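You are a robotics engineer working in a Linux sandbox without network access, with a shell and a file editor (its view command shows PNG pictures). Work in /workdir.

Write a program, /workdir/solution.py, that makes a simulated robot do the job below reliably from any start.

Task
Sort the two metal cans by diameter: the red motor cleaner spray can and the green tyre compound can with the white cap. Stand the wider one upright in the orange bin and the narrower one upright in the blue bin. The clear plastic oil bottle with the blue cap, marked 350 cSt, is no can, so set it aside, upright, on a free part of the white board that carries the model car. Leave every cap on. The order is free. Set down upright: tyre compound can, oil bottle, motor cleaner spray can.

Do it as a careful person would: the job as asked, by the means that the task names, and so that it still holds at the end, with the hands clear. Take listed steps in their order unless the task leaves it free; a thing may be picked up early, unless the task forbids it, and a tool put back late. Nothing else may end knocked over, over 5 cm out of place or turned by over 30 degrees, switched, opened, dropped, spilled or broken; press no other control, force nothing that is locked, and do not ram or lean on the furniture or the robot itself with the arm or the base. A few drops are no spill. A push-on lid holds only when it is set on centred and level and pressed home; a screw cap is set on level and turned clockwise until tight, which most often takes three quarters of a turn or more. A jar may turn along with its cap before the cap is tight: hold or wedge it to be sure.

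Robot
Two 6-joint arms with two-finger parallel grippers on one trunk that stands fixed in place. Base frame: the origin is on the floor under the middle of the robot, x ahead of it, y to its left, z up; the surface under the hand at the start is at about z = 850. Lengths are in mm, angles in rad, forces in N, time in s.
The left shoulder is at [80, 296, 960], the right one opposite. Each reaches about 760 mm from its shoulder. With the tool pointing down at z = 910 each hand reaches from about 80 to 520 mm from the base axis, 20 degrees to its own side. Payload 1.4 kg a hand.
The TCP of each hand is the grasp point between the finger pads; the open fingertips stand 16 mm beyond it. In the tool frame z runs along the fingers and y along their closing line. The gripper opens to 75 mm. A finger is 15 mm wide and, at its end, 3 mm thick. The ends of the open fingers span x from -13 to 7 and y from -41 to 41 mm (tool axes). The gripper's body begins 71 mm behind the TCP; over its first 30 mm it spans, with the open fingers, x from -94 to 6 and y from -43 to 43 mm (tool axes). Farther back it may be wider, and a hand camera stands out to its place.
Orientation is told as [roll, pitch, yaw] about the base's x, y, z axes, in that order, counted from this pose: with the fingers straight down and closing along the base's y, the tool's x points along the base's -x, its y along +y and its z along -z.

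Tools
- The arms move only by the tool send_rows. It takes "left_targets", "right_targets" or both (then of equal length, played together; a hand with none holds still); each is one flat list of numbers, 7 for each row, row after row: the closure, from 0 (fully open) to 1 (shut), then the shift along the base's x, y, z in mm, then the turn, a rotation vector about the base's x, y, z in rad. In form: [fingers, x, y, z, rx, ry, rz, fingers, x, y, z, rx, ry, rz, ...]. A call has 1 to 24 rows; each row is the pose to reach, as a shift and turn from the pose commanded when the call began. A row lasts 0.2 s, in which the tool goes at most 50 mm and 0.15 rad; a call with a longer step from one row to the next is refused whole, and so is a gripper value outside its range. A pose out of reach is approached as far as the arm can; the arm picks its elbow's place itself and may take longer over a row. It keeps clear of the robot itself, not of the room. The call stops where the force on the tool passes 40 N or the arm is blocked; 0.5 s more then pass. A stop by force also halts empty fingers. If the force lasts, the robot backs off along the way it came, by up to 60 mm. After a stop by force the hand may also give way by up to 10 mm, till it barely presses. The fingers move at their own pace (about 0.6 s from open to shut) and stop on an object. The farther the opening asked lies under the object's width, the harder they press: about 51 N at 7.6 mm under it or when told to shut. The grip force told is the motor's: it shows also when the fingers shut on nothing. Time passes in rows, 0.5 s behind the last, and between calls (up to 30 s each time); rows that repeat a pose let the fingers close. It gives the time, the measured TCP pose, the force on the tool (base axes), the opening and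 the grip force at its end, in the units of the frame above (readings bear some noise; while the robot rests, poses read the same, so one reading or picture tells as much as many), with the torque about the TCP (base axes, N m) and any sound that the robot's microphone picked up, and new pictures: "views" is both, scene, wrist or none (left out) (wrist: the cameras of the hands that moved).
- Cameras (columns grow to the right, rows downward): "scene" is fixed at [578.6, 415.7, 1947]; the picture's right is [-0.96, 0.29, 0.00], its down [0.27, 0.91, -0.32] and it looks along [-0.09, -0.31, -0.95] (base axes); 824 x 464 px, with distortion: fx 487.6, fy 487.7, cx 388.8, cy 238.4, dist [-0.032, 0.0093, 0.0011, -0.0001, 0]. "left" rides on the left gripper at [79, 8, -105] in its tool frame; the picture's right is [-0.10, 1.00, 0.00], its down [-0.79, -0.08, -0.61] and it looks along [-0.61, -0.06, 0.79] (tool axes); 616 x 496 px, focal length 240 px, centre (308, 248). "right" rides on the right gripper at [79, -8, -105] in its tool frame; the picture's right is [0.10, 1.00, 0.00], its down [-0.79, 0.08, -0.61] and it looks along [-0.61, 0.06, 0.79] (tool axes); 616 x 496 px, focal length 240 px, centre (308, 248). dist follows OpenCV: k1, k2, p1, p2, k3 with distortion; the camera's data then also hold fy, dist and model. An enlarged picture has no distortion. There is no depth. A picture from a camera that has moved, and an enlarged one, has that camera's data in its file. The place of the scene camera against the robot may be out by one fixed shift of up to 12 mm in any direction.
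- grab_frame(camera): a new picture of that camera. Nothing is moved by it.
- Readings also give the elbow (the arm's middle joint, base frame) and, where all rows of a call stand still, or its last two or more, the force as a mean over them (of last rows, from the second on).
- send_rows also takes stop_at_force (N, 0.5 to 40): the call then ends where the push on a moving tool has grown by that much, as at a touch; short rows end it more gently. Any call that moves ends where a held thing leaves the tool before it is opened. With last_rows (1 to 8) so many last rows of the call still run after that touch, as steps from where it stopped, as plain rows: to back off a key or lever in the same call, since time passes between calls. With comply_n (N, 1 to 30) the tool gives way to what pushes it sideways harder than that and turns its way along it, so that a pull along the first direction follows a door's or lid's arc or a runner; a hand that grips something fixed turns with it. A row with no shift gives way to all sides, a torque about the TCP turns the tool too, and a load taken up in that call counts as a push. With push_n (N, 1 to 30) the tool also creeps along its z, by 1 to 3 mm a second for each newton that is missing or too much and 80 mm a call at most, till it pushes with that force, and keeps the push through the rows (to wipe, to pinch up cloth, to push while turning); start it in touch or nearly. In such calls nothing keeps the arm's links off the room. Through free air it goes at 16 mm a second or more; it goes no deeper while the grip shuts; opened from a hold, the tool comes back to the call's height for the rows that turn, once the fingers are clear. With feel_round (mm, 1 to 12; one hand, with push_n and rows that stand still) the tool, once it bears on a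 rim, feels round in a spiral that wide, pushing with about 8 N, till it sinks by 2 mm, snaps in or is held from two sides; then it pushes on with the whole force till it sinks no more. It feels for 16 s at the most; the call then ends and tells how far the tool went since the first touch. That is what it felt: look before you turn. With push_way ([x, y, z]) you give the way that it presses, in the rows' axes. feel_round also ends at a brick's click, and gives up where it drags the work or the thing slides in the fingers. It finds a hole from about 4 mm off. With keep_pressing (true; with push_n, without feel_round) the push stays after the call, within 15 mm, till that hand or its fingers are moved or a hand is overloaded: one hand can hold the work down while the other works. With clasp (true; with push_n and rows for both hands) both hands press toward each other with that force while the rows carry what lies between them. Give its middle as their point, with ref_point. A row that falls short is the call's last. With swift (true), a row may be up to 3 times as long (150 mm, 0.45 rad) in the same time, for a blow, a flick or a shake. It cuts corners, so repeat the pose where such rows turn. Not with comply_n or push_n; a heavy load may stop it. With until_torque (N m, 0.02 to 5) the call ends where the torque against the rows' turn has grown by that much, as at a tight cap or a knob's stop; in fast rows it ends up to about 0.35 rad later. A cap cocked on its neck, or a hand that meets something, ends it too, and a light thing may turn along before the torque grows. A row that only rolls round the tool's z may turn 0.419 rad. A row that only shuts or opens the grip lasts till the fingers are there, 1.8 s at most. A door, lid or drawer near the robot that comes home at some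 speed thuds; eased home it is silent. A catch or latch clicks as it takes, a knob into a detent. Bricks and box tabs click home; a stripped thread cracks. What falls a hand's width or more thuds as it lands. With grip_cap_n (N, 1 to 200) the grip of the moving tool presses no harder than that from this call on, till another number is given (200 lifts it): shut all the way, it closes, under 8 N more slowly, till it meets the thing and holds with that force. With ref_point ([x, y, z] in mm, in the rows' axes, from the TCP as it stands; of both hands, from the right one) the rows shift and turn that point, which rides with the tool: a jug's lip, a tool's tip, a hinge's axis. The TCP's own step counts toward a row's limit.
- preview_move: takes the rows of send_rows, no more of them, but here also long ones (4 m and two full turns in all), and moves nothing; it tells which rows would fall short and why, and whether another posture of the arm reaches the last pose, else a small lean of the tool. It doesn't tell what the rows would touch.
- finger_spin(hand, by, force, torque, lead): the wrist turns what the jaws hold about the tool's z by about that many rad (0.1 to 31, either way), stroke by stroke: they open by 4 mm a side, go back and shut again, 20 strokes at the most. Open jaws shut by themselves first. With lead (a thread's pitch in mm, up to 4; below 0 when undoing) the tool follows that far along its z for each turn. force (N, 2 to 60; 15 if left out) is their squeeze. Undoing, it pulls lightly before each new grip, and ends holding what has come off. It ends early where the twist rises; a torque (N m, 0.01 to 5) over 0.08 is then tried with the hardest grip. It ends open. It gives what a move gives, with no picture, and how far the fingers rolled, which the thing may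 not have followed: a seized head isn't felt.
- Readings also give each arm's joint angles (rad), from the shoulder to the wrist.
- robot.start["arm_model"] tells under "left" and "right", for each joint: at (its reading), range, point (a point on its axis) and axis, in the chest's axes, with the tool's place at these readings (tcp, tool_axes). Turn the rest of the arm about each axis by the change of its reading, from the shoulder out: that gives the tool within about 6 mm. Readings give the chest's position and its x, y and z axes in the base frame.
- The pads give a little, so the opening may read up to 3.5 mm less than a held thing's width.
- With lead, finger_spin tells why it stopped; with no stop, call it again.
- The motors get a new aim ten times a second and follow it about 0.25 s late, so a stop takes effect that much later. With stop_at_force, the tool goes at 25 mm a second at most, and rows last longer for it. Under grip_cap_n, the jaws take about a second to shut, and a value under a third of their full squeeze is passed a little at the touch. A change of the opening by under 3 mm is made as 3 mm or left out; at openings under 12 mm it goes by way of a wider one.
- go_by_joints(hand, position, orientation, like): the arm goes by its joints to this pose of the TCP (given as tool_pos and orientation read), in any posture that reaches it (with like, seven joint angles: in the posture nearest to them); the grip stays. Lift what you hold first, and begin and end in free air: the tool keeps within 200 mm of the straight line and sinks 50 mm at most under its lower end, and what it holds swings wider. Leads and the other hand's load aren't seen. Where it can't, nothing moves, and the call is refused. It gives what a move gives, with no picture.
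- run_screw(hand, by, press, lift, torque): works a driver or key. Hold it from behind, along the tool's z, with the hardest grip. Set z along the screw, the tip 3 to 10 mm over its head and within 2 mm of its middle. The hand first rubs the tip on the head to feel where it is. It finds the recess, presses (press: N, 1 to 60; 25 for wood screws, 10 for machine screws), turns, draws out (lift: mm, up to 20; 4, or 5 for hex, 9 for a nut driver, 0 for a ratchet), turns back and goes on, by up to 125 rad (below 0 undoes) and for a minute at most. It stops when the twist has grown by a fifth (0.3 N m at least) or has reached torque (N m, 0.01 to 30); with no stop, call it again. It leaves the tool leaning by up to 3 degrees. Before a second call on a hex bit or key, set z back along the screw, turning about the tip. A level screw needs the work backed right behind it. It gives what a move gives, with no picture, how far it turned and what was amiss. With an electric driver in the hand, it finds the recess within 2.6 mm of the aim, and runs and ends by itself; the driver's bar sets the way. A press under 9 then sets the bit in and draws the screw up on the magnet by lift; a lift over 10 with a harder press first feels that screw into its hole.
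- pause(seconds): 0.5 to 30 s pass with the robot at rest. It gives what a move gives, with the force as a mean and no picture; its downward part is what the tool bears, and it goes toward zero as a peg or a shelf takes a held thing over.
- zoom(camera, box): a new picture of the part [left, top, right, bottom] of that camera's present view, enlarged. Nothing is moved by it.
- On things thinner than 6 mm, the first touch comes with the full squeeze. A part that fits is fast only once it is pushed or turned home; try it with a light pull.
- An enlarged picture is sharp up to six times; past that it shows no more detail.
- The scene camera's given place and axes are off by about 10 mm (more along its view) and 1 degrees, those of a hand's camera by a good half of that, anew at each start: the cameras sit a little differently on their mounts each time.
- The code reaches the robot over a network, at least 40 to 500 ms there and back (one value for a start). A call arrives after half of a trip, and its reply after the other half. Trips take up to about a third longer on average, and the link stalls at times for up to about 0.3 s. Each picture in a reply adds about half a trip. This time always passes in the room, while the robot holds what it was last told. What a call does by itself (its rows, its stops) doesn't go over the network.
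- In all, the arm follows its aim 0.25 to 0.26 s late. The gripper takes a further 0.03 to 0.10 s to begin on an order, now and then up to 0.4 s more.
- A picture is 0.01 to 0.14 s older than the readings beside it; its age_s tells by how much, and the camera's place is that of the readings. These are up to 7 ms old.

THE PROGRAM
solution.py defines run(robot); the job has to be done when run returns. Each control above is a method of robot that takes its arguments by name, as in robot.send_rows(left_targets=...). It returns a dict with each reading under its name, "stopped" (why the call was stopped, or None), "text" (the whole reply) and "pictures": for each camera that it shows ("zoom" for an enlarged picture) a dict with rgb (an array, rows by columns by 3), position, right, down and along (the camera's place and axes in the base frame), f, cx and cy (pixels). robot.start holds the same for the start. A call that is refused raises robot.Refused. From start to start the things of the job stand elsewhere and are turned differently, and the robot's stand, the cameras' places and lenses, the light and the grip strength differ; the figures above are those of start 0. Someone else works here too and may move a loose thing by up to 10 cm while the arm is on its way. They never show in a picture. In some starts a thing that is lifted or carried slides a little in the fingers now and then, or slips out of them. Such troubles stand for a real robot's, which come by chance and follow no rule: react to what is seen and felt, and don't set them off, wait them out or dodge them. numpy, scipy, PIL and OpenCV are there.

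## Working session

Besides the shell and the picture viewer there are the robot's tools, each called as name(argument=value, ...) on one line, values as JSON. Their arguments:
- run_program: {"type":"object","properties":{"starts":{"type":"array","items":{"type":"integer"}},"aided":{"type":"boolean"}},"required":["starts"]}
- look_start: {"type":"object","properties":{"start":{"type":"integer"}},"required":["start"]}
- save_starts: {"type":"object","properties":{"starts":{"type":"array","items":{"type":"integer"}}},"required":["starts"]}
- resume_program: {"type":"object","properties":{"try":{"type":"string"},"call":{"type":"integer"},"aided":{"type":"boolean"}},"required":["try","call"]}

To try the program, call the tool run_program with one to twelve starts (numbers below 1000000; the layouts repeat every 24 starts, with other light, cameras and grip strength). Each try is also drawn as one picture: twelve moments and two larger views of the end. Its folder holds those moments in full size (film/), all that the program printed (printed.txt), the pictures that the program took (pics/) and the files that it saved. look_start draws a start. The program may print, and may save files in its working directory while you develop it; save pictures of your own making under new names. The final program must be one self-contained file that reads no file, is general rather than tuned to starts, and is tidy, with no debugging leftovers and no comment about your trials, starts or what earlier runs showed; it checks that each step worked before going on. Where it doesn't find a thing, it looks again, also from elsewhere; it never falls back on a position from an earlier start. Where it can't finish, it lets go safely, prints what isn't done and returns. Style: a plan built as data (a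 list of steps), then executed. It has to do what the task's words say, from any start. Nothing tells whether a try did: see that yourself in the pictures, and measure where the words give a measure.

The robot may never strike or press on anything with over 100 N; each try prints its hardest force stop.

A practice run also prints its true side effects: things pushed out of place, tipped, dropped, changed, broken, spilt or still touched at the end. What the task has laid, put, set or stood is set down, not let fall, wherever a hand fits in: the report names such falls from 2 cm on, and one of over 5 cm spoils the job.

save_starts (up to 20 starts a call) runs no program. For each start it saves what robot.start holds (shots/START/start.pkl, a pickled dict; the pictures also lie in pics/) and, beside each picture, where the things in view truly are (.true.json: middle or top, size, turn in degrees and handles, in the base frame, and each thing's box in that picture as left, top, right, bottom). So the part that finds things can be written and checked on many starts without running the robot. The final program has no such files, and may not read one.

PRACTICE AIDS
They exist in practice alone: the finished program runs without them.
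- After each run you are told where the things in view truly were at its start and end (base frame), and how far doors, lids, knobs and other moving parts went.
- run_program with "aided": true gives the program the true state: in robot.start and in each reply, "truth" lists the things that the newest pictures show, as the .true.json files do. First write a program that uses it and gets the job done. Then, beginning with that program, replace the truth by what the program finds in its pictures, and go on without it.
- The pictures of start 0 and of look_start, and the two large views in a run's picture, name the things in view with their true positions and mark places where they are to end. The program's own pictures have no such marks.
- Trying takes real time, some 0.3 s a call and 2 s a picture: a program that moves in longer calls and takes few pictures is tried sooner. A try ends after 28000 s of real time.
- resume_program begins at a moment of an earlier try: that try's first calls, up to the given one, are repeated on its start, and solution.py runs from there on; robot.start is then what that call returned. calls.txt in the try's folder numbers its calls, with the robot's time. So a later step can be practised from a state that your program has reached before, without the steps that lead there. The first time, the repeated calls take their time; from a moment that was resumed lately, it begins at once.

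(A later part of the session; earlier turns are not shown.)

```bash
cd /workdir && ls && wc -l p*.py && cat mk.sh && cat p0_head.py p1_vision.py
```

```text
__pycache__
base.py
data.py
dev.py
keep.py
kin.py
lst.py
mk.sh
mont.py
old1
ov1.py
p0_head.py
p1_vision.py
p2_arm.py
p3_bench.py
p4_plan.py
p5_steps.py
p9_trace.py
pics
probe_touch.py
runs
shots
solution.py
start0
t1.py
t2.py
t3.py
t4.py
t5.py
t6.py
t7.py
t8.py
t9.py
truecam.pkl
v
   68 p0_head.py
  278 p1_vision.py
  279 p2_arm.py
  239 p3_bench.py
  176 p4_plan.py
  261 p5_steps.py
   58 p9_trace.py
   17 probe_touch.py
 1376 total
#!/bin/bash
cd /workdir; cat p0_head.py p1_vision.py p2_arm.py p3_bench.py p4_plan.py p5_steps.py p9_trace.py > solution.py; python3 -m py_compile solution.py
"""Sort two cans into bins by diameter and stand an oil bottle on the set-up board.

The scene camera maps the bench; each grasp and each set-down is then guided by the camera of
the hand that does it. Lengths are in mm, angles in rad, poses in the robot's base frame.
"""
from dataclasses import dataclass, field
from itertools import permutations

import cv2
import numpy as np
from scipy import ndimage
from scipy.spatial.distance import cdist
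from scipy.spatial.transform import Rotation

TABLE = 850.0
UP = np.array([0.0, 0.0, 1.0])
DOWN = np.diag([-1.0, 1.0, -1.0])
SIDE = {"left": 1, "right": -1}


def turn(vector):
    return Rotation.from_rotvec(vector).as_matrix()


def turn_between(start, end):
    return Rotation.from_matrix(end @ start.T).as_rotvec()


def about_z(angle):
    return turn(np.multiply.outer(angle, UP))


def unit(vector):
    return vector / (np.linalg.norm(vector, axis=-1, keepdims=True) + 1e-9)


def tipping(start, end):
    """The shortest turn that takes one direction to another."""
    axis = np.cross(start, end)
    return turn(unit(axis) * np.arctan2(np.linalg.norm(axis), start @ end))


def angle_between(first, second):
    return np.arccos(np.clip(unit(first) @ unit(second), -1, 1))


@dataclass
class Pose:
    pos: np.ndarray
    rot: np.ndarray = field(default_factory=lambda: np.eye(3))

    def __matmul__(self, other):
        return Pose(self.pos + self.rot @ other.pos, self.rot @ other.rot)

    def inverse(self):
        return Pose(-self.rot.T @ self.pos, self.rot.T)

    def apply(self, points):
        return self.pos + np.asarray(points) @ self.rot.T

    def shifted(self, shift):
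        return Pose(self.pos + shift, self.rot)

    @property
    def axis(self):
        return self.rot[:, 2]


# ---------------------------------------------------------------- pictures and edge models

LIGHT, RED, ORANGE, BLUE, GREEN, YELLOW, HAZE, BARE = range(8)
CONTRAST = np.array([0.2, 0.2, 0.15, 0.15, 0.06, 0.1, 0.04])
WEAK_FIT, GOOD_FIT, SURE_FIT = 0.22, 0.34, 0.47


class View:
    """A picture as white-balanced colour channels, with its camera."""

    def __init__(self, picture, correction=None):
        self.data = picture
        axes = np.column_stack([picture[name] for name in ("right", "down", "along")])
        self.camera = Pose(np.array(picture["position"], float), axes)
        if correction is not None:
            self.camera = correction @ self.camera
        rgb = cv2.GaussianBlur(picture["rgb"].astype(np.float32), (0, 0), 0.7)
        pixels = rgb[::4, ::4].reshape(-1, 3)
        plain = pixels[(pixels.min(1) > 50) & (pixels.max(1) < 248) & (np.ptp(pixels, axis=1) < 0.3 * pixels.max(1))]
        if len(plain) > 50:
            cast = np.median(plain / plain.sum(1, keepdims=True), axis=0)
            rgb = np.minimum(rgb * (cast.max() / cast), 255)
        r, g, b = np.moveaxis(rgb / np.percentile(rgb.mean(2), 85), 2, 0)
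        light = (r + g + b) / 3
        bare = cv2.erode(np.minimum(np.minimum(r, g), b), np.ones((5, 5))) > 0.62
        self.channels = np.maximum(0, np.stack([
            light, r - g - 3 * np.maximum(g - b, 0), np.minimum(r - g, 2 * (g - b)), b - r,
            np.minimum(g - r, 2 * (g - b)), np.minimum(r, g) - b, 2 - light, bare])).astype(np.float32)
        self.size = np.array(rgb.shape[1::-1])

    def project(self, points):
        points = np.asarray(points)
        offsets = (points - self.camera.pos.astype(points.dtype)).reshape(-1, 3)
        x, y, depth = self.camera.rot.T.astype(points.dtype) @ offsets.T
        depth = np.maximum(depth, 1.0)
        x, y = x / depth, y / depth
        if "dist" in self.data:
            k1, k2, p1, p2, k3 = map(float, self.data["dist"])
            rr = np.minimum(x * x + y * y, 2.0)
            scale = 1 + rr * (k1 + rr * (k2 + rr * k3))
            x, y = (x * scale + 2 * p1 * x * y + p2 * (rr + 2 * x * x),
                    y * scale + 2 * p2 * x * y + p1 * (rr + 2 * y * y))
        fx, fy, cx, cy = (float(self.data.get(key, self.data["f"])) for key in ("f", "fy", "cx", "cy"))
        return np.stack([fx * x + cx - 0.5, fy * y + cy - 0.5], -1).reshape(*points.shape[:-1], 2)

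    def contains(self, pixels):
        x, y = pixels[..., 0], pixels[..., 1]
        return (x > 2) & (y > 2) & (x < self.size[0] - 3) & (y < self.size[1] - 3)

    def sample(self, channel, pixels):
        """The values of one channel, or of a channel for each point, at rows of pixels."""
        width, height = map(int, self.size)
        x = np.clip(pixels[..., 0], 0, width - 1).astype(np.float32)
        y = (np.clip(pixels[..., 1], 0, height - 1) + channel * height).astype(np.float32)
        return cv2.remap(self.channels.reshape(-1, width), x, y, cv2.INTER_LINEAR, borderMode=cv2.BORDER_REPLICATE)

    def tint(self, channel, points, extent):
        """How much of a colour shows within an extent of each point."""
        size = 1 + int(2 * extent * self.pixels_per_mm(points.mean(0)))
        x, y = np.clip(self.project(points), 0, self.size - 1).astype(int).T
        return cv2.blur(self.channels[channel], (size, size))[y, x]

    def pixels_per_mm(self, point):
        return self.data["f"] / np.linalg.norm(point - self.camera.pos)


def vectors(x, y, z):
    return np.stack(np.broadcast_arrays(x, y, z), -1).astype(np.float32)


class Round:
    """A body of revolution, standing on its origin, described by the edges that it shows.

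    sides: (z0, z1, radius, channel), stretches of the outline that have this colour inside
    bands: (z, radius, channel, sign), rings where the colour begins (+1) or ends (-1) going up
    discs: (z, radius, channel, sign), circles seen from above with more (+1) or less (-1) inside
    """

    def __init__(self, radius, height, sides, bands, discs):
        self.radius, self.height = radius, height
        rows = []
        for z0, z1, r, channel in sides:
            rows += [(z, r, 0, s, -1, 0, channel) for z in np.linspace(z0, z1, 3 + int((z1 - z0) / 5)) for s in (-1, 1)]
        for z, r, channel, sign in bands:
            rows += [(z, r, 0, s, 0, sign, channel) for s in np.linspace(-0.75, 0.75, 9)]
        for z, r, channel, sign in discs:
            rows += [(z, r, a, 0, -sign, 0, channel) for a in np.linspace(0.1, 6.1, 24)]
        self.rows = np.array(rows, np.float32)
        self.channel = self.rows[:, 6].astype(int)

    def edges(self, eyes, pick=slice(None)):
        """Points, directions toward more colour, tangents and visibility, seen from each eye."""
        z, r, fixed, share, outward, upward, _ = self.rows[pick].T
        away = np.hypot(eyes[:, :1], eyes[:, 1:2]) + 1e-3
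        angle = np.arctan2(eyes[:, 1:2], eyes[:, :1]) + fixed + share * np.arccos(np.minimum(r / away, 1))
        cos, sin = np.cos(angle), np.sin(angle)
        side, disc = np.abs(share) == 1, fixed > 0
        slope = np.arctan2(away, eyes[:, 2:] - z)
        tangents = vectors(-sin * ~side, cos * ~side, side)
        seen = np.where(disc, slope < 0.7, slope > 0.3)
        return vectors(r * cos, r * sin, z), vectors(outward * cos, outward * sin, upward), tangents, seen


class Box:
    """A box standing on its origin, described by level edges on its four sides.

    lines: (z, inset, facing, channel, sign); an edge shows where its side faces the camera
    (facing 1), faces away (-1) or either (0), with more (+1) or less (-1) of the colour inside
    disc: (x, y, z, radius), a light circle on its top
    """

    def __init__(self, size, height, lines, spacing, disc=None):
        self.half, self.height = np.array(size) / 2, height
        self.radius = np.hypot(*self.half)
        rows = []
        for z, inset, facing, channel, sign in lines:
            half = self.half - inset
            for a, b in ((1, 0), (-1, 0), (0, 1), (0, -1)):
                reach = half[abs(a)] - 8
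                rows += [(a * half[0] + abs(b) * t, b * half[1] + abs(a) * t, z, a, b, facing, sign, channel)
                         for t in np.linspace(-reach, reach, int(2 * reach / spacing))]
        if disc:
            x, y, z, r = disc
            rows += [(x + r * np.cos(t), y + r * np.sin(t), z, np.cos(t), np.sin(t), 0, 1, LIGHT)
                     for t in np.linspace(-1.9, 1.9, 50)]
        self.rows = np.array(rows, np.float32)
        self.channel = self.rows[:, 7].astype(int)

    def edges(self, eyes, pick=slice(None)):
        x, y, z, a, b, facing, sign, _ = self.rows[pick].T
        dx, dy, dz = eyes[:, :1] - x, eyes[:, 1:2] - y, eyes[:, 2:] - z
        seen = facing * (dx * a + dy * b) >= 0
        rise = (self.height - z) / np.maximum(dz, 1)
        through_top = (np.abs(x + rise * dx) < self.half[0] - 4) & (np.abs(y + rise * dy) < self.half[1] - 4)
        seen &= (facing >= 0) | (z == self.height) | through_top
        x, a, b = (np.broadcast_to(part, seen.shape) for part in (x, a, b))
        return vectors(x, y, z), vectors(-a * sign, -b * sign, 0), vectors(-b, a, 0), seen


def parts_bin(colour):
    return Box((95, 150), 50, spacing=9, lines=[
        (50, 0, -1, colour, 1), (0, 1, 1, colour, 1), (50, 0, 1, LIGHT, 1), (3, 4, -1, LIGHT, 1)])


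class Fingers:
    """The outline of the open fingers near their tips, in the tool frame: dark on a lighter ground."""

    LINES = (((-6.5, 36.9, 10.0), (-40.5, 38.9, -27.0), -1),
             ((7.5, 40.0, 13.0), (7.5, 42.9, -3.0), 1),
             ((7.5, 44.0, -11.0), (7.5, 56.5, -41.0), 1))

    def __init__(self):
        rows = []
        for s in (-1, 1):
            for start, end, outward in self.LINES:
                start, end = np.array(start) * [1, s, 1], np.array(end) * [1, s, 1]
                rows += [(point, (0, s * outward, 0), unit(end - start)) for point in np.linspace(start, end, 10)]
        self.rows = np.array(rows, np.float32)
        self.channel = np.full(len(rows), LIGHT)

    def edges(self, eyes, pick=slice(None)):
        rows = np.broadcast_to(self.rows[pick], (len(eyes),) + self.rows[pick].shape)
        return rows[:, :, 0], rows[:, :, 1], rows[:, :, 2], np.ones(rows.shape[:2], bool)


def placed_edges(view, shape, positions, rotations, hidden=None, pick=slice(None)):
    """A shape's edges at many poses, in the base frame, and which of them the picture shows."""
    eyes = np.einsum("kji,kj->ki", rotations, view.camera.pos - positions).astype(np.float32)
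    *local, seen = shape.edges(eyes, pick)
    turns = np.ascontiguousarray(rotations.transpose(0, 2, 1), np.float32)
    points, inward, tangents = (part @ turns for part in local)
    points = points + positions[:, None].astype(np.float32)
    seen = seen & view.contains(view.project(points))
    if hidden is not None:
        seen &= ~hidden(points)
    return points, inward, tangents, seen


def match(view, shape, positions, rotations, width, hidden=None, pick=slice(None)):
    """How well each pose agrees with the picture, up to 1, by the contrast across its edges."""
    channel = shape.channel[pick]
    doubt = len(channel) * min(0.08, 9 / len(shape.channel))
    scores = []
    for i in range(0, len(positions), 500):
        points, inward, _, seen = placed_edges(view, shape, positions[i:i + 500], rotations[i:i + 500], hidden, pick)
        inside, outside = (view.sample(channel, view.project(points + s * float(width) * inward)) for s in (1, -1))
        agreement = np.tanh((inside - outside) / CONTRAST[channel]) * seen
        scores.append(agreement.sum(1) / (seen.sum(1) + doubt))
    return np.concatenate(scores)


def search(view, shape, points, rotations, width, count=1, hidden=None, height=0.0):
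    """The best few poses, well apart, out of every point combined with every rotation.

    The points are those of the shape's axis at the given height.
    """
    rotations = np.reshape(rotations, (-1, 3, 3))
    points, rotations = np.repeat(points, len(rotations), 0), np.tile(rotations, (len(points), 1, 1))
    positions = points - height * rotations[:, :, 2]
    if len(positions) > 4000:
        rough = match(view, shape, positions, rotations, width, hidden, slice(None, None, 4))
        keep = np.argsort(-rough)[:2500]
        positions, rotations = positions[keep], rotations[keep]
    scores = match(view, shape, positions, rotations, width, hidden)
    found = []
    while len(found) < count and np.isfinite(scores.max()):
        best = scores.argmax()
        found.append(Pose(positions[best], rotations[best]))
        scores[np.linalg.norm(positions - positions[best], axis=1) < 30] = -np.inf
    return found


def fit(view, shape, pose, slack, hidden=None, prior=None, pivot=None, reaches=(8, 6, 4, 3, 2, 1.5)):
    """Refine a pose by drawing its edges onto those of the picture; gives the pose and its score.

    slack: how far the pose may be from the prior, as three shifts and three turns about the pivot
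    """
    prior = prior or pose
    anchor = np.zeros(3) if pivot is None else prior.inverse().apply(pivot)
    stiffness = np.diag(1 / np.square(np.maximum(slack, 1e-4)))
    for reach in reaches:
        points, inward, tangents, seen = (
            part[0] for part in placed_edges(view, shape, pose.pos[None], pose.rot[None], hidden))
        points, inward, tangents = (part[seen].astype(float) for part in (points, inward, tangents))
        channel = shape.channel[seen]
        if len(points) < 8:
            return pose, 0.0
        pixels = view.project(points)
        normals = unit(view.project(points + tangents) - pixels)[:, ::-1] * [1, -1]
        normals *= np.sign(((view.project(points + inward) - pixels) * normals).sum(1))[:, None]
        span = max(2.0, reach * view.pixels_per_mm(points.mean(0)))
        steps = np.linspace(-span, span, 41)
        lines = pixels[:, None] + steps[:, None] * normals[:, None]
        rise = (view.sample(channel[:, None], lines + 1.2 * normals[:, None])
                - view.sample(channel[:, None], lines - 1.2 * normals[:, None]))
        best = (rise * (1 - 0.4 * (steps / span) ** 2)).argmax(1)
        strength = np.clip(rise[np.arange(len(best)), best] / (0.6 * CONTRAST[channel]), 0, 1) ** 2
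        strength *= (best > 0) & (best < len(steps) - 1)
        centre = pose.apply(anchor)
        by_shift = np.stack([((view.project(points + e) - pixels) * normals).sum(1) for e in np.eye(3)], 1)
        jacobian = np.hstack([by_shift, np.cross(points - centre, by_shift)])
        offset = np.r_[centre - prior.apply(anchor), turn_between(prior.rot, pose.rot)]
        change = np.zeros(6)
        for tolerance in (span, span / 2, span / 4, span / 4):
            weights = strength / (1 + ((steps[best] - jacobian @ change) / max(tolerance, 0.7)) ** 2) ** 2 / 2
            change = np.linalg.solve((jacobian.T * weights) @ jacobian + stiffness,
                                     (jacobian.T * weights) @ steps[best] - stiffness @ offset)
        rot = turn(change[3:]) @ pose.rot
        pose = Pose(centre + change[:3] - rot @ anchor, rot)
    width = max(2.0, 2 / view.pixels_per_mm(pose.pos))
    return pose, match(view, shape, pose.pos[None], pose.rot[None], width, hidden)[0]


def grid(low, high, step):
    """Points between two corners, at most one step apart."""
    axes = [np.linspace(a, b, 1 + int(np.ceil((b - a) / step))) for a, b in zip(low, high)]
    return np.stack(np.meshgrid(*axes), -1).reshape(-1, 3)


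SPRAY_CAN = Round(33, 193, sides=[(8, 62, 32.4, RED), (114, 149, 32.4, RED)],
                  bands=[(4.2, 32.4, RED, 1), (66.8, 32.4, RED, -1), (110, 32.4, RED, 1), (154.2, 32.4, RED, -1)],
                  discs=[(159, 30, LIGHT, -1), (177, 16.5, LIGHT, 1)])
TYRE_CAN = Round(26, 94, sides=[(13, 46, 25.8, GREEN), (56, 65, 25.8, GREEN)],
                 bands=[(7.2, 25.8, LIGHT, 1), (9.8, 25.8, YELLOW, -1), (49.5, 25.8, YELLOW, 1),
                        (52.5, 25.8, LIGHT, -1), (68.3, 25.8, LIGHT, 1), (68.3, 25.8, GREEN, -1)],
                 discs=[(93, 17.5, LIGHT, 1), (71, 24, LIGHT, -1)])
OIL_BOTTLE = Round(18.5, 113, sides=[(60.5, 68.5, 18, BLUE), (99, 110, 12.7, BLUE)],
                   bands=[(15, 18, YELLOW, -1), (58.6, 18, BLUE, 1), (70.5, 18, BLUE, -1), (97, 12.7, BLUE, 1)],
                   discs=[(112.6, 12.7, BLUE, 1)])
CLEAR_CUP = Round(24, 58, sides=[], bands=[], discs=[(58, 23.5, HAZE, 1)])
ORANGE_BIN, BLUE_BIN = parts_bin(ORANGE), parts_bin(BLUE)
BOARD = Box((419, 295), 17, spacing=10, lines=[(17, 0, 0, LIGHT, 1), (3, 0, 1, LIGHT, -1)])
CHEST_PLATE = Box((238, 853), 40, spacing=18, disc=(-86.6, 0, 44, 43.2),
                  lines=[(40, 0, -1, LIGHT, -1), (40, 0, 1, LIGHT, 1)])
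CHEST_PLATE_POSE = Pose(np.array([49.3, 0.0, 834.0]))
FINGERS = Fingers()
```

```bash
cd /workdir && cat p2_arm.py
```

```text
# ---------------------------------------------------------------- reach and clearance

OPEN = 75.0
UPPER_ARM, FOREARM, FOREARM_BEND, WRIST_LINK = 264.0, 252.3, 0.24, 74.0
WRIST = np.array([-43.5, 0.0, -166.6])
SHOULDER_OUT, SHOULDER_HEIGHT = 20.0, 960.0
WANTED_CLEARANCE = 25.0
BLOCKED = 1000.0


class Setback(Exception):
    """A step did not work; the bench has to be looked at afresh."""


def arm_base(side):
    return np.array([60.0, 300.0 * SIDE[side], 0.0])


def bearing(side, point):
    away = point - arm_base(side)
    return np.arctan2(away[1], away[0])


def aim(yaw, pitch):
    """The tool's axes with the fingers raised from straight down by pitch, toward yaw."""
    return about_z(yaw) @ turn([0, -pitch, 0]) @ DOWN


def strain(side, positions, rotations):
    """The cost of each tool pose: it grows near the arm's limits and is BLOCKED beyond them."""
    wrist = positions + rotations @ WRIST - arm_base(side)
    out = unit(wrist * [1, 1, 0])
    across = np.stack([-out[..., 1], out[..., 0], out[..., 2]], -1)
    along = rotations[..., 2]
    sway = np.abs(np.arcsin(np.clip((along * across).sum(-1), -1, 1)))
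    pitch = np.arctan2((along * out).sum(-1), along[..., 2]) % (2 * np.pi)
    roll = np.abs(np.arctan2((rotations[..., 0] * across).sum(-1), (rotations[..., 1] * across).sum(-1)))
    ahead = (wrist * out).sum(-1) - SHOULDER_OUT - WRIST_LINK * np.sin(pitch)
    above = wrist[..., 2] - SHOULDER_HEIGHT - WRIST_LINK * np.cos(pitch)
    span = np.hypot(ahead, above)
    upper = np.arctan2(ahead, above) - np.arccos(
        np.clip((UPPER_ARM ** 2 + span ** 2 - FOREARM ** 2) / (2 * UPPER_ARM * span), -1, 1))
    fore = np.arctan2(ahead - UPPER_ARM * np.sin(upper), above - UPPER_ARM * np.cos(upper))
    margin = np.min([(UPPER_ARM + FOREARM - 8 - span) / 200, (span - 120) / 200, upper + 1.45,
                     1.48 - np.abs(pitch - fore - FOREARM_BEND), 1.48 - sway, 2.0 - roll], axis=0)
    return 3 * (sway + roll) + 600 * np.maximum(0.26 - margin, 0) ** 2 + BLOCKED * (margin < 0)


def within_reach(side, pose):
    """The pose, drawn in toward its arm's base as far as it takes to reach it with ease."""
    steps = np.arange(0, 250, 5)
    positions = pose.pos + np.outer(steps, unit((arm_base(side) - pose.pos) * [1, 1, 0]))
    costs = strain(side, positions, np.broadcast_to(pose.rot, (len(steps), 3, 3))) + 0.4 * steps
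    return Pose(positions[costs.argmin()], pose.rot)


def sweep(path):
    """Closely spaced positions and rotations along a path of poses."""
    positions, rotations = [], []
    for start, end in zip(path, path[1:]):
        shift, rotation = end.pos - start.pos, turn_between(start.rot, end.rot)
        share = np.linspace(0, 1, 2 + int(max(np.linalg.norm(shift) / 14, np.linalg.norm(rotation) / 0.1)))[:, None]
        positions.append(start.pos + share * shift)
        rotations.append(turn(share * rotation) @ start.rot)
    return np.concatenate(positions), np.concatenate(rotations)


def hand_balls(gap):
    """The hand as balls (x, y, z, radius, is a finger) in the tool frame."""
    finger = [(2, 2, 11, 4), (-8, 2, 11, 4), (1, 3, -3, 5), (-16, 3, -5, 5), (-2, 7, -22, 8), (-28, 6, -24, 8),
              (-5, 11, -46, 13), (-35, 10, -48, 13), (-62, 6, -48, 10), (-85, 6, -60, 10)]
    balls = [(x, s * (gap / 2 + y), z, r, 1) for x, y, z, r in finger for s in (-1, 1)]
    balls += [(x, y, -84, 18, 0) for x in (-10, -45, -80) for y in (-30, 0, 30)]
    balls += [(-44, 0, z, r, 0) for z, r in ((-120, 35), (-165, 35), (-205, 42), (-245, 45))]
    balls += [(-100, 0, -166, 35, 0), (20, 0, -110, 8, 0), (50, 0, -110, 8, 0), (85, 0, -113, 19, 0)]
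    return np.array(balls, float)


def loaded_balls(shape, held):
    """The hand and the skin of what it holds, as balls."""
    angle, z = np.meshgrid(np.arange(10) * np.pi / 5, np.linspace(0, shape.height - 25, 5))
    points = held.apply(vectors(shape.radius * np.cos(angle), shape.radius * np.sin(angle), z).reshape(-1, 3))
    return np.vstack([hand_balls(2 * shape.radius), np.column_stack([points, np.tile([1, 0], (len(points), 1))])])


@dataclass
class Room:
    """What is in the way: upright pillars (x, y, radius, top), and a floor for all but the fingers."""

    pillars: np.ndarray
    floor: float

    def clearance(self, side, path, balls):
        """The least gap that the balls keep on a path of tool poses; -100 where it is out of reach."""
        positions, rotations = sweep(path)
        if strain(side, positions[1:], rotations[1:]).max() >= BLOCKED:
            return -100.0
        centres = positions[:, None] + balls[:, :3] @ rotations.transpose(0, 2, 1)
        bottoms = centres[..., 2] - balls[:, 3]
        gap = min(WANTED_CLEARANCE, (bottoms - np.where(balls[:, 4] > 0, TABLE + 3, self.floor)).min())
        radii = np.broadcast_to(balls[:, 3], bottoms.shape)
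        for top in np.unique(self.pillars[:, 3]):
            group, low = self.pillars[self.pillars[:, 3] == top], bottoms < top + WANTED_CLEARANCE
            if low.any():
                beside = (cdist(centres[low][:, :2], group[:, :2]) - group[:, 2]).min(1)
                above = centres[low][:, 2] - top
                apart = np.where((beside > 0) & (above > 0), np.hypot(beside, above), np.maximum(beside, above))
                gap = min(gap, (apart - radii[low]).min())
        return gap

    def cost(self, side, path, balls):
        gap = self.clearance(side, path, balls)
        return (WANTED_CLEARANCE - gap) ** 2 / 30 + BLOCKED * (gap < -2)

    def route(self, side, start, goal, balls):
        """The lowest clear way from start to goal, as waypoints.

        It rises, crosses, if need be on a curve, and comes down.
        """
        best, widest = [goal], -np.inf
        lowest = max(start.pos[2], goal.pos[2])
        attainable = min(self.clearance(side, [end, end], balls) for end in (start, goal))
        for height in np.arange(lowest, max(lowest + 1, 1260), 25):
            up, over = (within_reach(side, Pose(np.r_[end.pos[:2], height], end.rot)) for end in (start, goal))
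            middle = Pose((up.pos + over.pos) / 2, turn(turn_between(up.rot, over.rot) / 2) @ up.rot)
            inward = unit((arm_base(side) - middle.pos) * [1, 1, 0])
            for detour in ([], [middle.shifted(70 * inward)], [middle.shifted(-70 * inward)]):
                path = [up, *detour, over, goal] if height > lowest else [*detour, goal]
                gap = self.clearance(side, [start] + path, balls)
                if gap > widest + 2:
                    best, widest = path, gap
                if gap > max(attainable, 0) - 3:
                    return path
        return best


def behind_capsule(eye, points, start, end, radius):
    """Which points a rod of this radius hides from the eye."""
    rays, rod, offset = points - eye, end - start, start - eye
    rr, rd, dd = (rays * rays).sum(-1), rays @ rod, rod @ rod
    along_rod = np.clip((rd * (rays @ offset) - rr * (offset @ rod)) / (rr * dd - rd * rd + 1e-9), 0, 1)
    nearest = offset + along_rod[..., None] * rod
    along_ray = np.clip((nearest * rays).sum(-1) / rr, 0, 1)
    return np.linalg.norm(nearest - along_ray[..., None] * rays, axis=-1) < radius


# ---------------------------------------------------------------- the hands


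class Hand:
    """One arm. Poses are true poses: the motors' reading, corrected by what the camera has seen."""

    def __init__(self, robot, side, readings):
        self.robot, self.side, self.readings = robot, side, readings
        self.error = Pose(np.zeros(3))
        self.mount = None
        self.closure = 0.0
        self.load = None
        self.held = None
        self.rest = Pose(arm_base(side) + [110, 240 * SIDE[side], 1130], aim(1.14 * SIDE[side], 0.7))

    def read(self, readings=None):
        readings = readings or self.readings
        rot = Rotation.from_euler("xyz", readings[self.side + "_orientation"]).as_matrix() @ DOWN
        return Pose(np.array(readings[self.side + "_tool_pos"], float), rot)

    @property
    def pose(self):
        return self.read() @ self.error

    @property
    def load_pose(self):
        return self.pose @ self.held

    @property
    def gap(self):
        return self.readings[self.side + "_finger_gap"]

    def balls(self):
        return loaded_balls(self.load.shape, self.held) if self.load else hand_balls(self.gap)

    def send(self, rows, **options):
        """Play rows of shifts and turns; a stop or a lost load is a Setback."""
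        targets = [float(value) for row in rows for value in (self.closure, *row)]
        reply = self.robot.send_rows(**{self.side + "_targets": targets}, views="none", **options)
        self.readings.update(reply)
        trace("send", self, reply)
        if self.load and self.gap < 8:
            name, self.load = self.load.name, None
            raise Setback(f"the {name} slipped out of the hand")
        if reply["stopped"]:
            raise Setback(reply["stopped"])

    def change_to(self, target):
        """The shift and the turn that take the hand to a pose."""
        start, end = self.read(), target @ self.error.inverse()
        return np.r_[end.pos - start.pos, turn_between(start.rot, end.rot)]

    def move(self, target, step=35.0, tolerance=10.0):
        """Go straight to a pose in eased rows, and make up for the joints' friction."""
        for _ in range(3):
            change = self.change_to(target)
            count = int(np.ceil(max(np.linalg.norm(change[:3]), 320 * np.linalg.norm(change[3:]), 1) / step))
            shares = np.cumsum([0, 0.5] + [1.0] * (count - 1) + [0.5]) / count
            for first in range(0, count + 1, 24):
                self.send(np.outer(shares[first + 1:first + 25] - shares[first], change))
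            if np.linalg.norm(self.pose.pos - target.pos) < tolerance:
                break

    def follow(self, path, step=35.0):
        for waypoint in path:
            change = self.change_to(waypoint)
            if np.linalg.norm(change[:3]) > 6 or np.linalg.norm(change[3:]) > 0.04:
                self.move(waypoint, step)

    def sink(self, rows, change=np.zeros(6)):
        """Creep down until the load bears on something, making a small change of pose; gives how far it sank."""
        height = self.pose.pos[2]
        shares = np.minimum(np.arange(1, rows + 1) / 4, 1)
        self.send(np.outer(shares, change), push_n=2, push_way=[0, 0, -1])
        return height - self.pose.pos[2]

    def set_gap(self, gap):
        self.closure = float(np.clip(1 - gap / OPEN, 0, 1))
        self.send(np.zeros((4, 6)))

    def view(self):
        reply = self.robot.grab_frame(camera=self.side)
        trace("truth", reply)
        return View(reply["pictures"][self.side], self.pose @ self.mount @ self.read().inverse())

    def calibrate(self):
        """Find how the camera really sits on the hand from where it sees the open fingers."""
        tries = []
        start = self.robot.start
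        for reply, tool in ((self.robot.grab_frame(camera=self.side), self.read()), (start, self.read(start))):
            view = View(reply["pictures"][self.side])
            guess, = search(view, FINGERS, tool.pos + grid([-18] * 3, [18] * 3, 3), tool.rot, 2)
            seen, score = fit(view, FINGERS, guess, [8] * 3 + [0.01] * 3, prior=tool, reaches=(4, 3, 2, 1.5))
            tries.append((score, seen.inverse() @ tool))
        score, mount = max(tries, key=lambda found: found[0])
        trace("mount", self.side, [t[0] for t in tries], [t[1].pos for t in tries])
        self.mount = mount if score > SURE_FIT else Pose(np.zeros(3))

    def hides(self, eye, points):
        """Which points lie behind the fingers or the load, seen from the eye."""
        tool = self.pose.inverse()
        start, ends = tool.apply(eye), tool.apply(points)
        hidden = self.load.hides(eye, points, self.load_pose) if self.load else False
        for y in np.outer([-1, 1], [self.gap / 2 + 2, self.gap / 2 + 8]).ravel():
            share = (y - start[1]) / (ends[..., 1] - start[1] + 1e-6)
            x, z = (start[i] + share * (ends[..., i] - start[i]) for i in (0, 2))
            hidden |= (share > 0) & (share < 1) & (z < 19) & (x < 10) & (x > z - 35)
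        return hidden

    def trust(self, seen, actual):
        """Correct the hand's pose so that something seen at one pose comes to lie at its actual one."""
        self.error = self.read().inverse() @ actual @ seen.inverse() @ self.pose

    def check_load(self):
        """See how the load sits in the fingers now; gives the view."""
        view, shape = self.view(), self.load.shape
        tool, expected = self.pose, self.load_pose
        closing = tool.rot[:, 1]
        shifts = grid([-12, 0, -45], [12, 0, 12], 3) @ np.array([np.cross(closing, expected.axis), closing, expected.axis])
        found = []
        for swing in np.linspace(-0.4, 0.4, 9):
            lean = turn(swing * closing)
            positions = tool.pos + (expected.pos - tool.pos + shifts) @ lean.T
            scores = match(view, shape, positions, np.tile(lean @ expected.rot, (len(shifts), 1, 1)), 2.5)
            found.append((scores.max() - 0.1 * abs(swing), Pose(positions[scores.argmax()], lean @ expected.rot)))
        guess = max(found, key=lambda result: result[0])[1]
        seen, score = fit(view, shape, guess, [8, 8, 8, 0.08, 0.08, 0.08], pivot=tool.pos, reaches=(4, 3, 2, 1.5))
        trace("load", self.load, seen, score, view, self)
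        if score > GOOD_FIT:
            self.held = tool.inverse() @ Pose(seen.pos, tipping(expected.axis, seen.axis) @ expected.rot)
        return view
```

```bash
cd /workdir && cat p3_bench.py
```

```text
# ---------------------------------------------------------------- the bench

WORK_AREA = ([285, -660, TABLE], [740, 660, TABLE])
BARE_AREA = ([300, -640, TABLE], [530, 640, TABLE])
BOARD_AREA = ([620, -450, TABLE], [950, 450, TABLE])
BIN_FLOOR = 3.0
SMALL_THINGS_TOP = TABLE + 48
CAR_TOP = TABLE + 85


@dataclass(eq=False)
class Thing:
    name: str
    shape: object
    colour: int
    grip_height: float = 0.0
    pose: Pose = None
    diameter: float = 0.0
    goal: "Thing" = None
    set_down: bool = False
    attempts: int = 0

    @property
    def standing(self):
        return angle_between(self.pose.axis, UP) < 0.25

    @property
    def middle(self):
        return self.pose.apply(self.shape.height / 2 * UP)

    def covers(self, point, inset=0.0):
        """Whether a point is within a box's outline."""
        return bool(self.pose and (np.abs(self.pose.inverse().apply(point)[:2]) < self.shape.half - inset).all())

    def pillars(self, pose=None):
        """The room that it takes up, as upright pillars (x, y, radius, top)."""
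        pose, shape = pose or self.pose, self.shape
        if isinstance(shape, Box):
            points = pose.apply(shape.rows[shape.rows[:, 2] == shape.height, :3])[:, :2]
            return np.unique(np.column_stack([points, np.tile([1, TABLE + shape.height], (len(points), 1))]), axis=0)
        points = pose.apply(np.outer(np.linspace(0, shape.height, 9), UP))
        top = points[:, 2].max() + shape.radius * np.hypot(*pose.axis[:2])
        return np.column_stack([points[:, :2], np.tile([shape.radius, top], (9, 1))])

    def hides(self, eye, points, pose=None):
        pose, shape = pose or self.pose, self.shape
        ends = pose.apply(np.outer([0.4 * shape.radius, shape.height - shape.radius], UP))
        return behind_capsule(eye, points, *ends, shape.radius + 3)


class Bench:
    """What stands where, as the scene camera shows it."""

    def __init__(self, robot):
        self.robot = robot
        self.spray_can = Thing("motor cleaner spray can", SPRAY_CAN, RED, grip_height=122)
        self.tyre_can = Thing("tyre compound can", TYRE_CAN, GREEN, grip_height=54)
        self.bottle = Thing("oil bottle", OIL_BOTTLE, BLUE, grip_height=64)
        self.orange_bin, self.blue_bin = Thing("orange bin", ORANGE_BIN, ORANGE), Thing("blue bin", BLUE_BIN, BLUE)
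        self.board = Thing("white board", BOARD, LIGHT)
        self.items = [self.spray_can, self.tyre_can, self.bottle]
        self.bins = [self.orange_bin, self.blue_bin]
        self.correction = None
        self.overview = None
        self.board_spots = []
        self.clutter, self.cups = np.zeros((0, 4)), np.zeros((0, 4))

    def room(self, without=None, poses=None, floor=SMALL_THINGS_TOP):
        """Everything in the way, with one thing left out and some at other poses."""
        things = [thing for thing in self.items + self.bins if thing.pose and thing is not without]
        pillars = [thing.pillars((poses or {}).get(thing)) for thing in things]
        return Room(np.vstack([self.clutter, self.cups] + pillars), floor)

    def support(self, point):
        """The height of what a thing at this point rests on."""
        if self.board.covers(point):
            return TABLE + BOARD.height
        return TABLE + BIN_FLOOR * any(parts_bin.covers(point) for parts_bin in self.bins)

    def hidden_for(self, thing, view):
        """A test for points that the other containers hide."""
        others = [item for item in self.items if item.pose and item is not thing]
        return lambda points: np.any([np.zeros(points.shape[:-1], bool)]
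                                     + [item.hides(view.camera.pos, points) for item in others], axis=0)

    def take_overview(self):
        """A new picture from the scene camera, whose place is checked against the robot's chest plate."""
        reply = self.robot.grab_frame(camera="scene")
        picture = reply["pictures"]["scene"]
        trace("truth", reply)
        if self.correction is None:
            view, plate = View(picture), CHEST_PLATE_POSE
            guess, = search(view, CHEST_PLATE, plate.pos + grid([-80, -80, 0], [80, 80, 0], 4), plate.rot, 6)
            seen, score = fit(view, CHEST_PLATE, guess, [9, 9, 14] + [0.017] * 3, prior=plate,
                              pivot=view.camera.pos, reaches=(20, 15, 10, 8, 6, 4, 3))
            trace("plate", score, seen.pos - plate.pos)
            self.correction = plate @ seen.inverse() if score > GOOD_FIT else Pose(np.zeros(3))
        self.overview = View(picture, self.correction)

    def close_up(self, point, extent):
        """An enlarged view of what lies within this extent of a point."""
        view = self.overview
        half = max(38, extent * view.pixels_per_mm(point))
        centre = np.clip(view.project(point), 10, view.size - 10)
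        box = np.r_[np.maximum(centre - half, 0), np.minimum(centre + half, view.size)]
        reply = self.robot.zoom(camera="scene", box=[int(value) for value in box])
        return View(reply["pictures"]["zoom"], self.correction)

    def guesses(self, thing, view):
        """Where a thing may be: where it was, then the best matches in the view, standing and then tipped."""
        shape = thing.shape
        if thing.pose:
            yield thing.pose
        if thing is self.board:
            yield from search(view, shape, grid(*BOARD_AREA, 12), about_z(np.linspace(-0.3, 0.3, 11)), 10, count=2)
            return
        points = grid(*WORK_AREA, 3 if thing in self.items else 7)
        for other in self.items:
            if thing in self.items and other is not thing and other.pose:
                points = points[np.linalg.norm((points - other.middle)[:, :2], axis=1) > 30]
        tint = view.tint(thing.colour, points + 0.6 * shape.height * UP, 0.7 * shape.radius + 15)
        turns = np.eye(3) if thing in self.items else about_z(np.arange(16) * np.pi / 16)
        yield from search(view, shape, points[tint >= np.percentile(tint, 80)], turns, 3 if thing in self.items else 6, 3)
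        if thing in self.items:
            tint = view.tint(thing.colour, points + shape.radius * UP, shape.height / 2)
            points = points[tint >= np.percentile(tint, 90)]
            for tilt, count in ((np.pi / 2, 3), (1.05, 1), (0.5, 1)):
                rise = shape.radius * np.sin(tilt) + shape.height / 2 * np.cos(tilt)
                turns = about_z(np.arange(32) * np.pi / 16) @ turn([0, tilt, 0])
                yield from search(view, shape, points + rise * UP, turns, 3, count, height=shape.height / 2)

    def inspect(self, thing, guess, view):
        """Fit a thing near a guessed pose; gives the pose and its score."""
        shape, hidden = thing.shape, None
        middle = guess.apply(shape.height / 2 * UP)
        turns = about_z(np.linspace(-0.15, 0.15, 5)) @ guess.rot
        if thing is self.board:
            turns, slack = about_z(np.linspace(-0.03, 0.03, 5)) @ guess.rot, [10, 10, 1, 0.005, 0.005, 0.1]
        elif thing in self.bins:
            hidden, slack = self.hidden_for(thing, view), [10, 10, 1, 0.01, 0.01, 0.2]
        else:
            sine, cosine = np.hypot(*guess.axis[:2]), abs(guess.axis[2])
            middle[2] = self.support(middle) + shape.radius * sine + shape.height / 2 * cosine
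            lean = 0.035 if sine < 0.25 else 0.02 + 0.3 * cosine
            turns, slack = (np.eye(3) if sine < 0.25 else turns), [10, 10, 1 + 15 * sine * cosine, lean, lean, 0.2 * sine]
        points = middle + grid([-20, -20, 0], [20, 20, 0], 2 if thing in self.items else 4)
        guess, = search(view, shape, points, turns, 2.5 if thing in self.items else 4, 1, hidden, shape.height / 2)
        pivot = guess.pos if guess.axis[2] > 0.97 else guess.apply(shape.height / 2 * UP)
        pose, score = fit(view, shape, guess, slack, hidden, pivot=pivot, reaches=(6, 4, 3, 2, 1.5))
        trace("inspect", thing.name, pose.pos, pose.axis, score)
        return pose, score

    def find(self, thing, hand_view=None):
        """Look for a thing in the overview and in close-ups of it, or else in a hand's view."""
        shape = thing.shape
        best = (None, GOOD_FIT, None)
        for guess in self.guesses(thing, hand_view or self.overview):
            view = hand_view or self.close_up(guess.apply(shape.height / 2 * UP), max(shape.radius, shape.height / 3) + 55)
            pose, score = self.inspect(thing, guess, view)
            best = max(best, (pose, score, view), key=lambda result: result[1])
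            stayed = guess is thing.pose and np.linalg.norm(pose.pos - guess.pos) < 12
            if best[1] > (GOOD_FIT + 0.05 if stayed else SURE_FIT):
                break
        thing.pose, _, view = best
        if thing in self.items and thing.pose and thing.standing and not thing.diameter:
            thing.diameter = self.measure(thing, view)

    @staticmethod
    def measure(thing, view):
        """A standing container's diameter, from how large it appears."""
        scales = np.linspace(0.8, 1.25, 46)
        top = thing.pose.apply(thing.shape.height * 0.85 * UP)
        positions = thing.pose.pos + np.outer(1 / scales - 1, top - view.camera.pos)
        scores = match(view, thing.shape, positions, np.tile(thing.pose.rot, (len(scales), 1, 1)), 1.0)
        return 2 * thing.shape.radius * scales[scores.argmax()]

    def map_cups(self):
        """Note whatever looks like a clear cup on the bare part of the bench."""
        view, points = self.overview, grid(*BARE_AREA, 3)
        points = points[view.tint(BARE, points + CLEAR_CUP.height * UP, CLEAR_CUP.radius + 4) > 0.85]
        for pose in search(view, CLEAR_CUP, points, np.eye(3), 3, count=3) if len(points) else []:
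            known = (np.linalg.norm(self.cups[:, :2] - pose.pos[:2], axis=1) < 10).any()
            if not known and match(view, CLEAR_CUP, pose.pos[None], pose.rot[None], 3)[0] > SURE_FIT:
                self.cups = np.vstack([self.cups, [*pose.pos[:2], CLEAR_CUP.radius, TABLE + CLEAR_CUP.height]])
        trace("cups", self.cups[:, :2].round().tolist())

    def map_board(self):
        """Note what stands on the board, and the free spots on it that are nearest to the robot."""
        pose, cell = self.board.pose, 3.0
        view = self.close_up(pose.apply([-70, 0, BOARD.height]), 230)
        x, y = np.meshgrid(*(np.arange(-half + 4, half - 3, cell) for half in BOARD.half), indexing="ij")
        points = pose.apply(vectors(x, y, BOARD.height))
        pixels = view.project(points)
        light, shown = view.sample(LIGHT, pixels), view.contains(pixels)
        coloured = np.max([view.sample(channel, pixels) for channel in (RED, BLUE, YELLOW)], axis=0) > 0.2
        free = shown & ~coloured & (light > 0.68 * np.percentile(light[shown], 85))
        taken = ndimage.binary_opening(~free, np.ones((2, 2)))
        known = self.hidden_for(None, view)(points)
        self.clutter = np.array([(*point[:2], 4, CAR_TOP) for point in points[::2, ::2][(taken & ~known)[::2, ::2]]]).reshape(-1, 4)
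        if self.bottle.pose:
            taken &= ~self.bottle.hides(view.camera.pos, points)
        space = ndimage.distance_transform_edt(np.pad(~taken, 1))[1:-1, 1:-1] * cell
        peaks = (space > 30) & (space >= np.minimum(ndimage.maximum_filter(space, (1, 15)), 42))
        self.board_spots = []
        for spot in points[peaks][np.argsort(points[peaks][:, 0] - 2 * np.minimum(space[peaks], 42))]:
            if len(self.board_spots) < 8 and all(np.linalg.norm(spot - other) > 22 for other in self.board_spots):
                self.board_spots.append(spot)
        trace("spots", np.array(self.board_spots))

    def free_spots(self, item, space):
        """Points on the bare part of the bench that have this much space round them."""
        points, pillars = grid([350, -500, TABLE], [490, 500, TABLE], 45), self.room(without=item).pillars
        apart = (cdist(points[:, :2], pillars[:, :2]) - pillars[:, 2]).min(1, initial=np.inf)
        return [point for point in points[apart > space] if self.support(point) == TABLE]

    def survey(self):
        self.take_overview()
        for thing in [self.board] + self.items + self.bins:
            self.find(thing)

    def map_surroundings(self):
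        self.map_cups()
        if self.board.pose:
            self.map_board()

    def missing(self):
        return [thing for thing in [self.board] + self.items + self.bins if thing.pose is None]

    def assign_goals(self):
        """The wider can goes to the orange bin, the narrower to the blue one, the bottle to the board."""
        narrower, wider = sorted((self.spray_can, self.tyre_can), key=lambda can: can.diameter or 2 * can.shape.radius)
        wider.goal, narrower.goal, self.bottle.goal = self.orange_bin, self.blue_bin, self.board

    def in_place(self, item):
        """Whether a container is seen standing in or on its goal."""
        inset = item.shape.radius - (0 if item.goal is self.board else 6)
        return bool(item.pose and item.goal and item.standing and item.goal.covers(item.pose.pos, inset))
```

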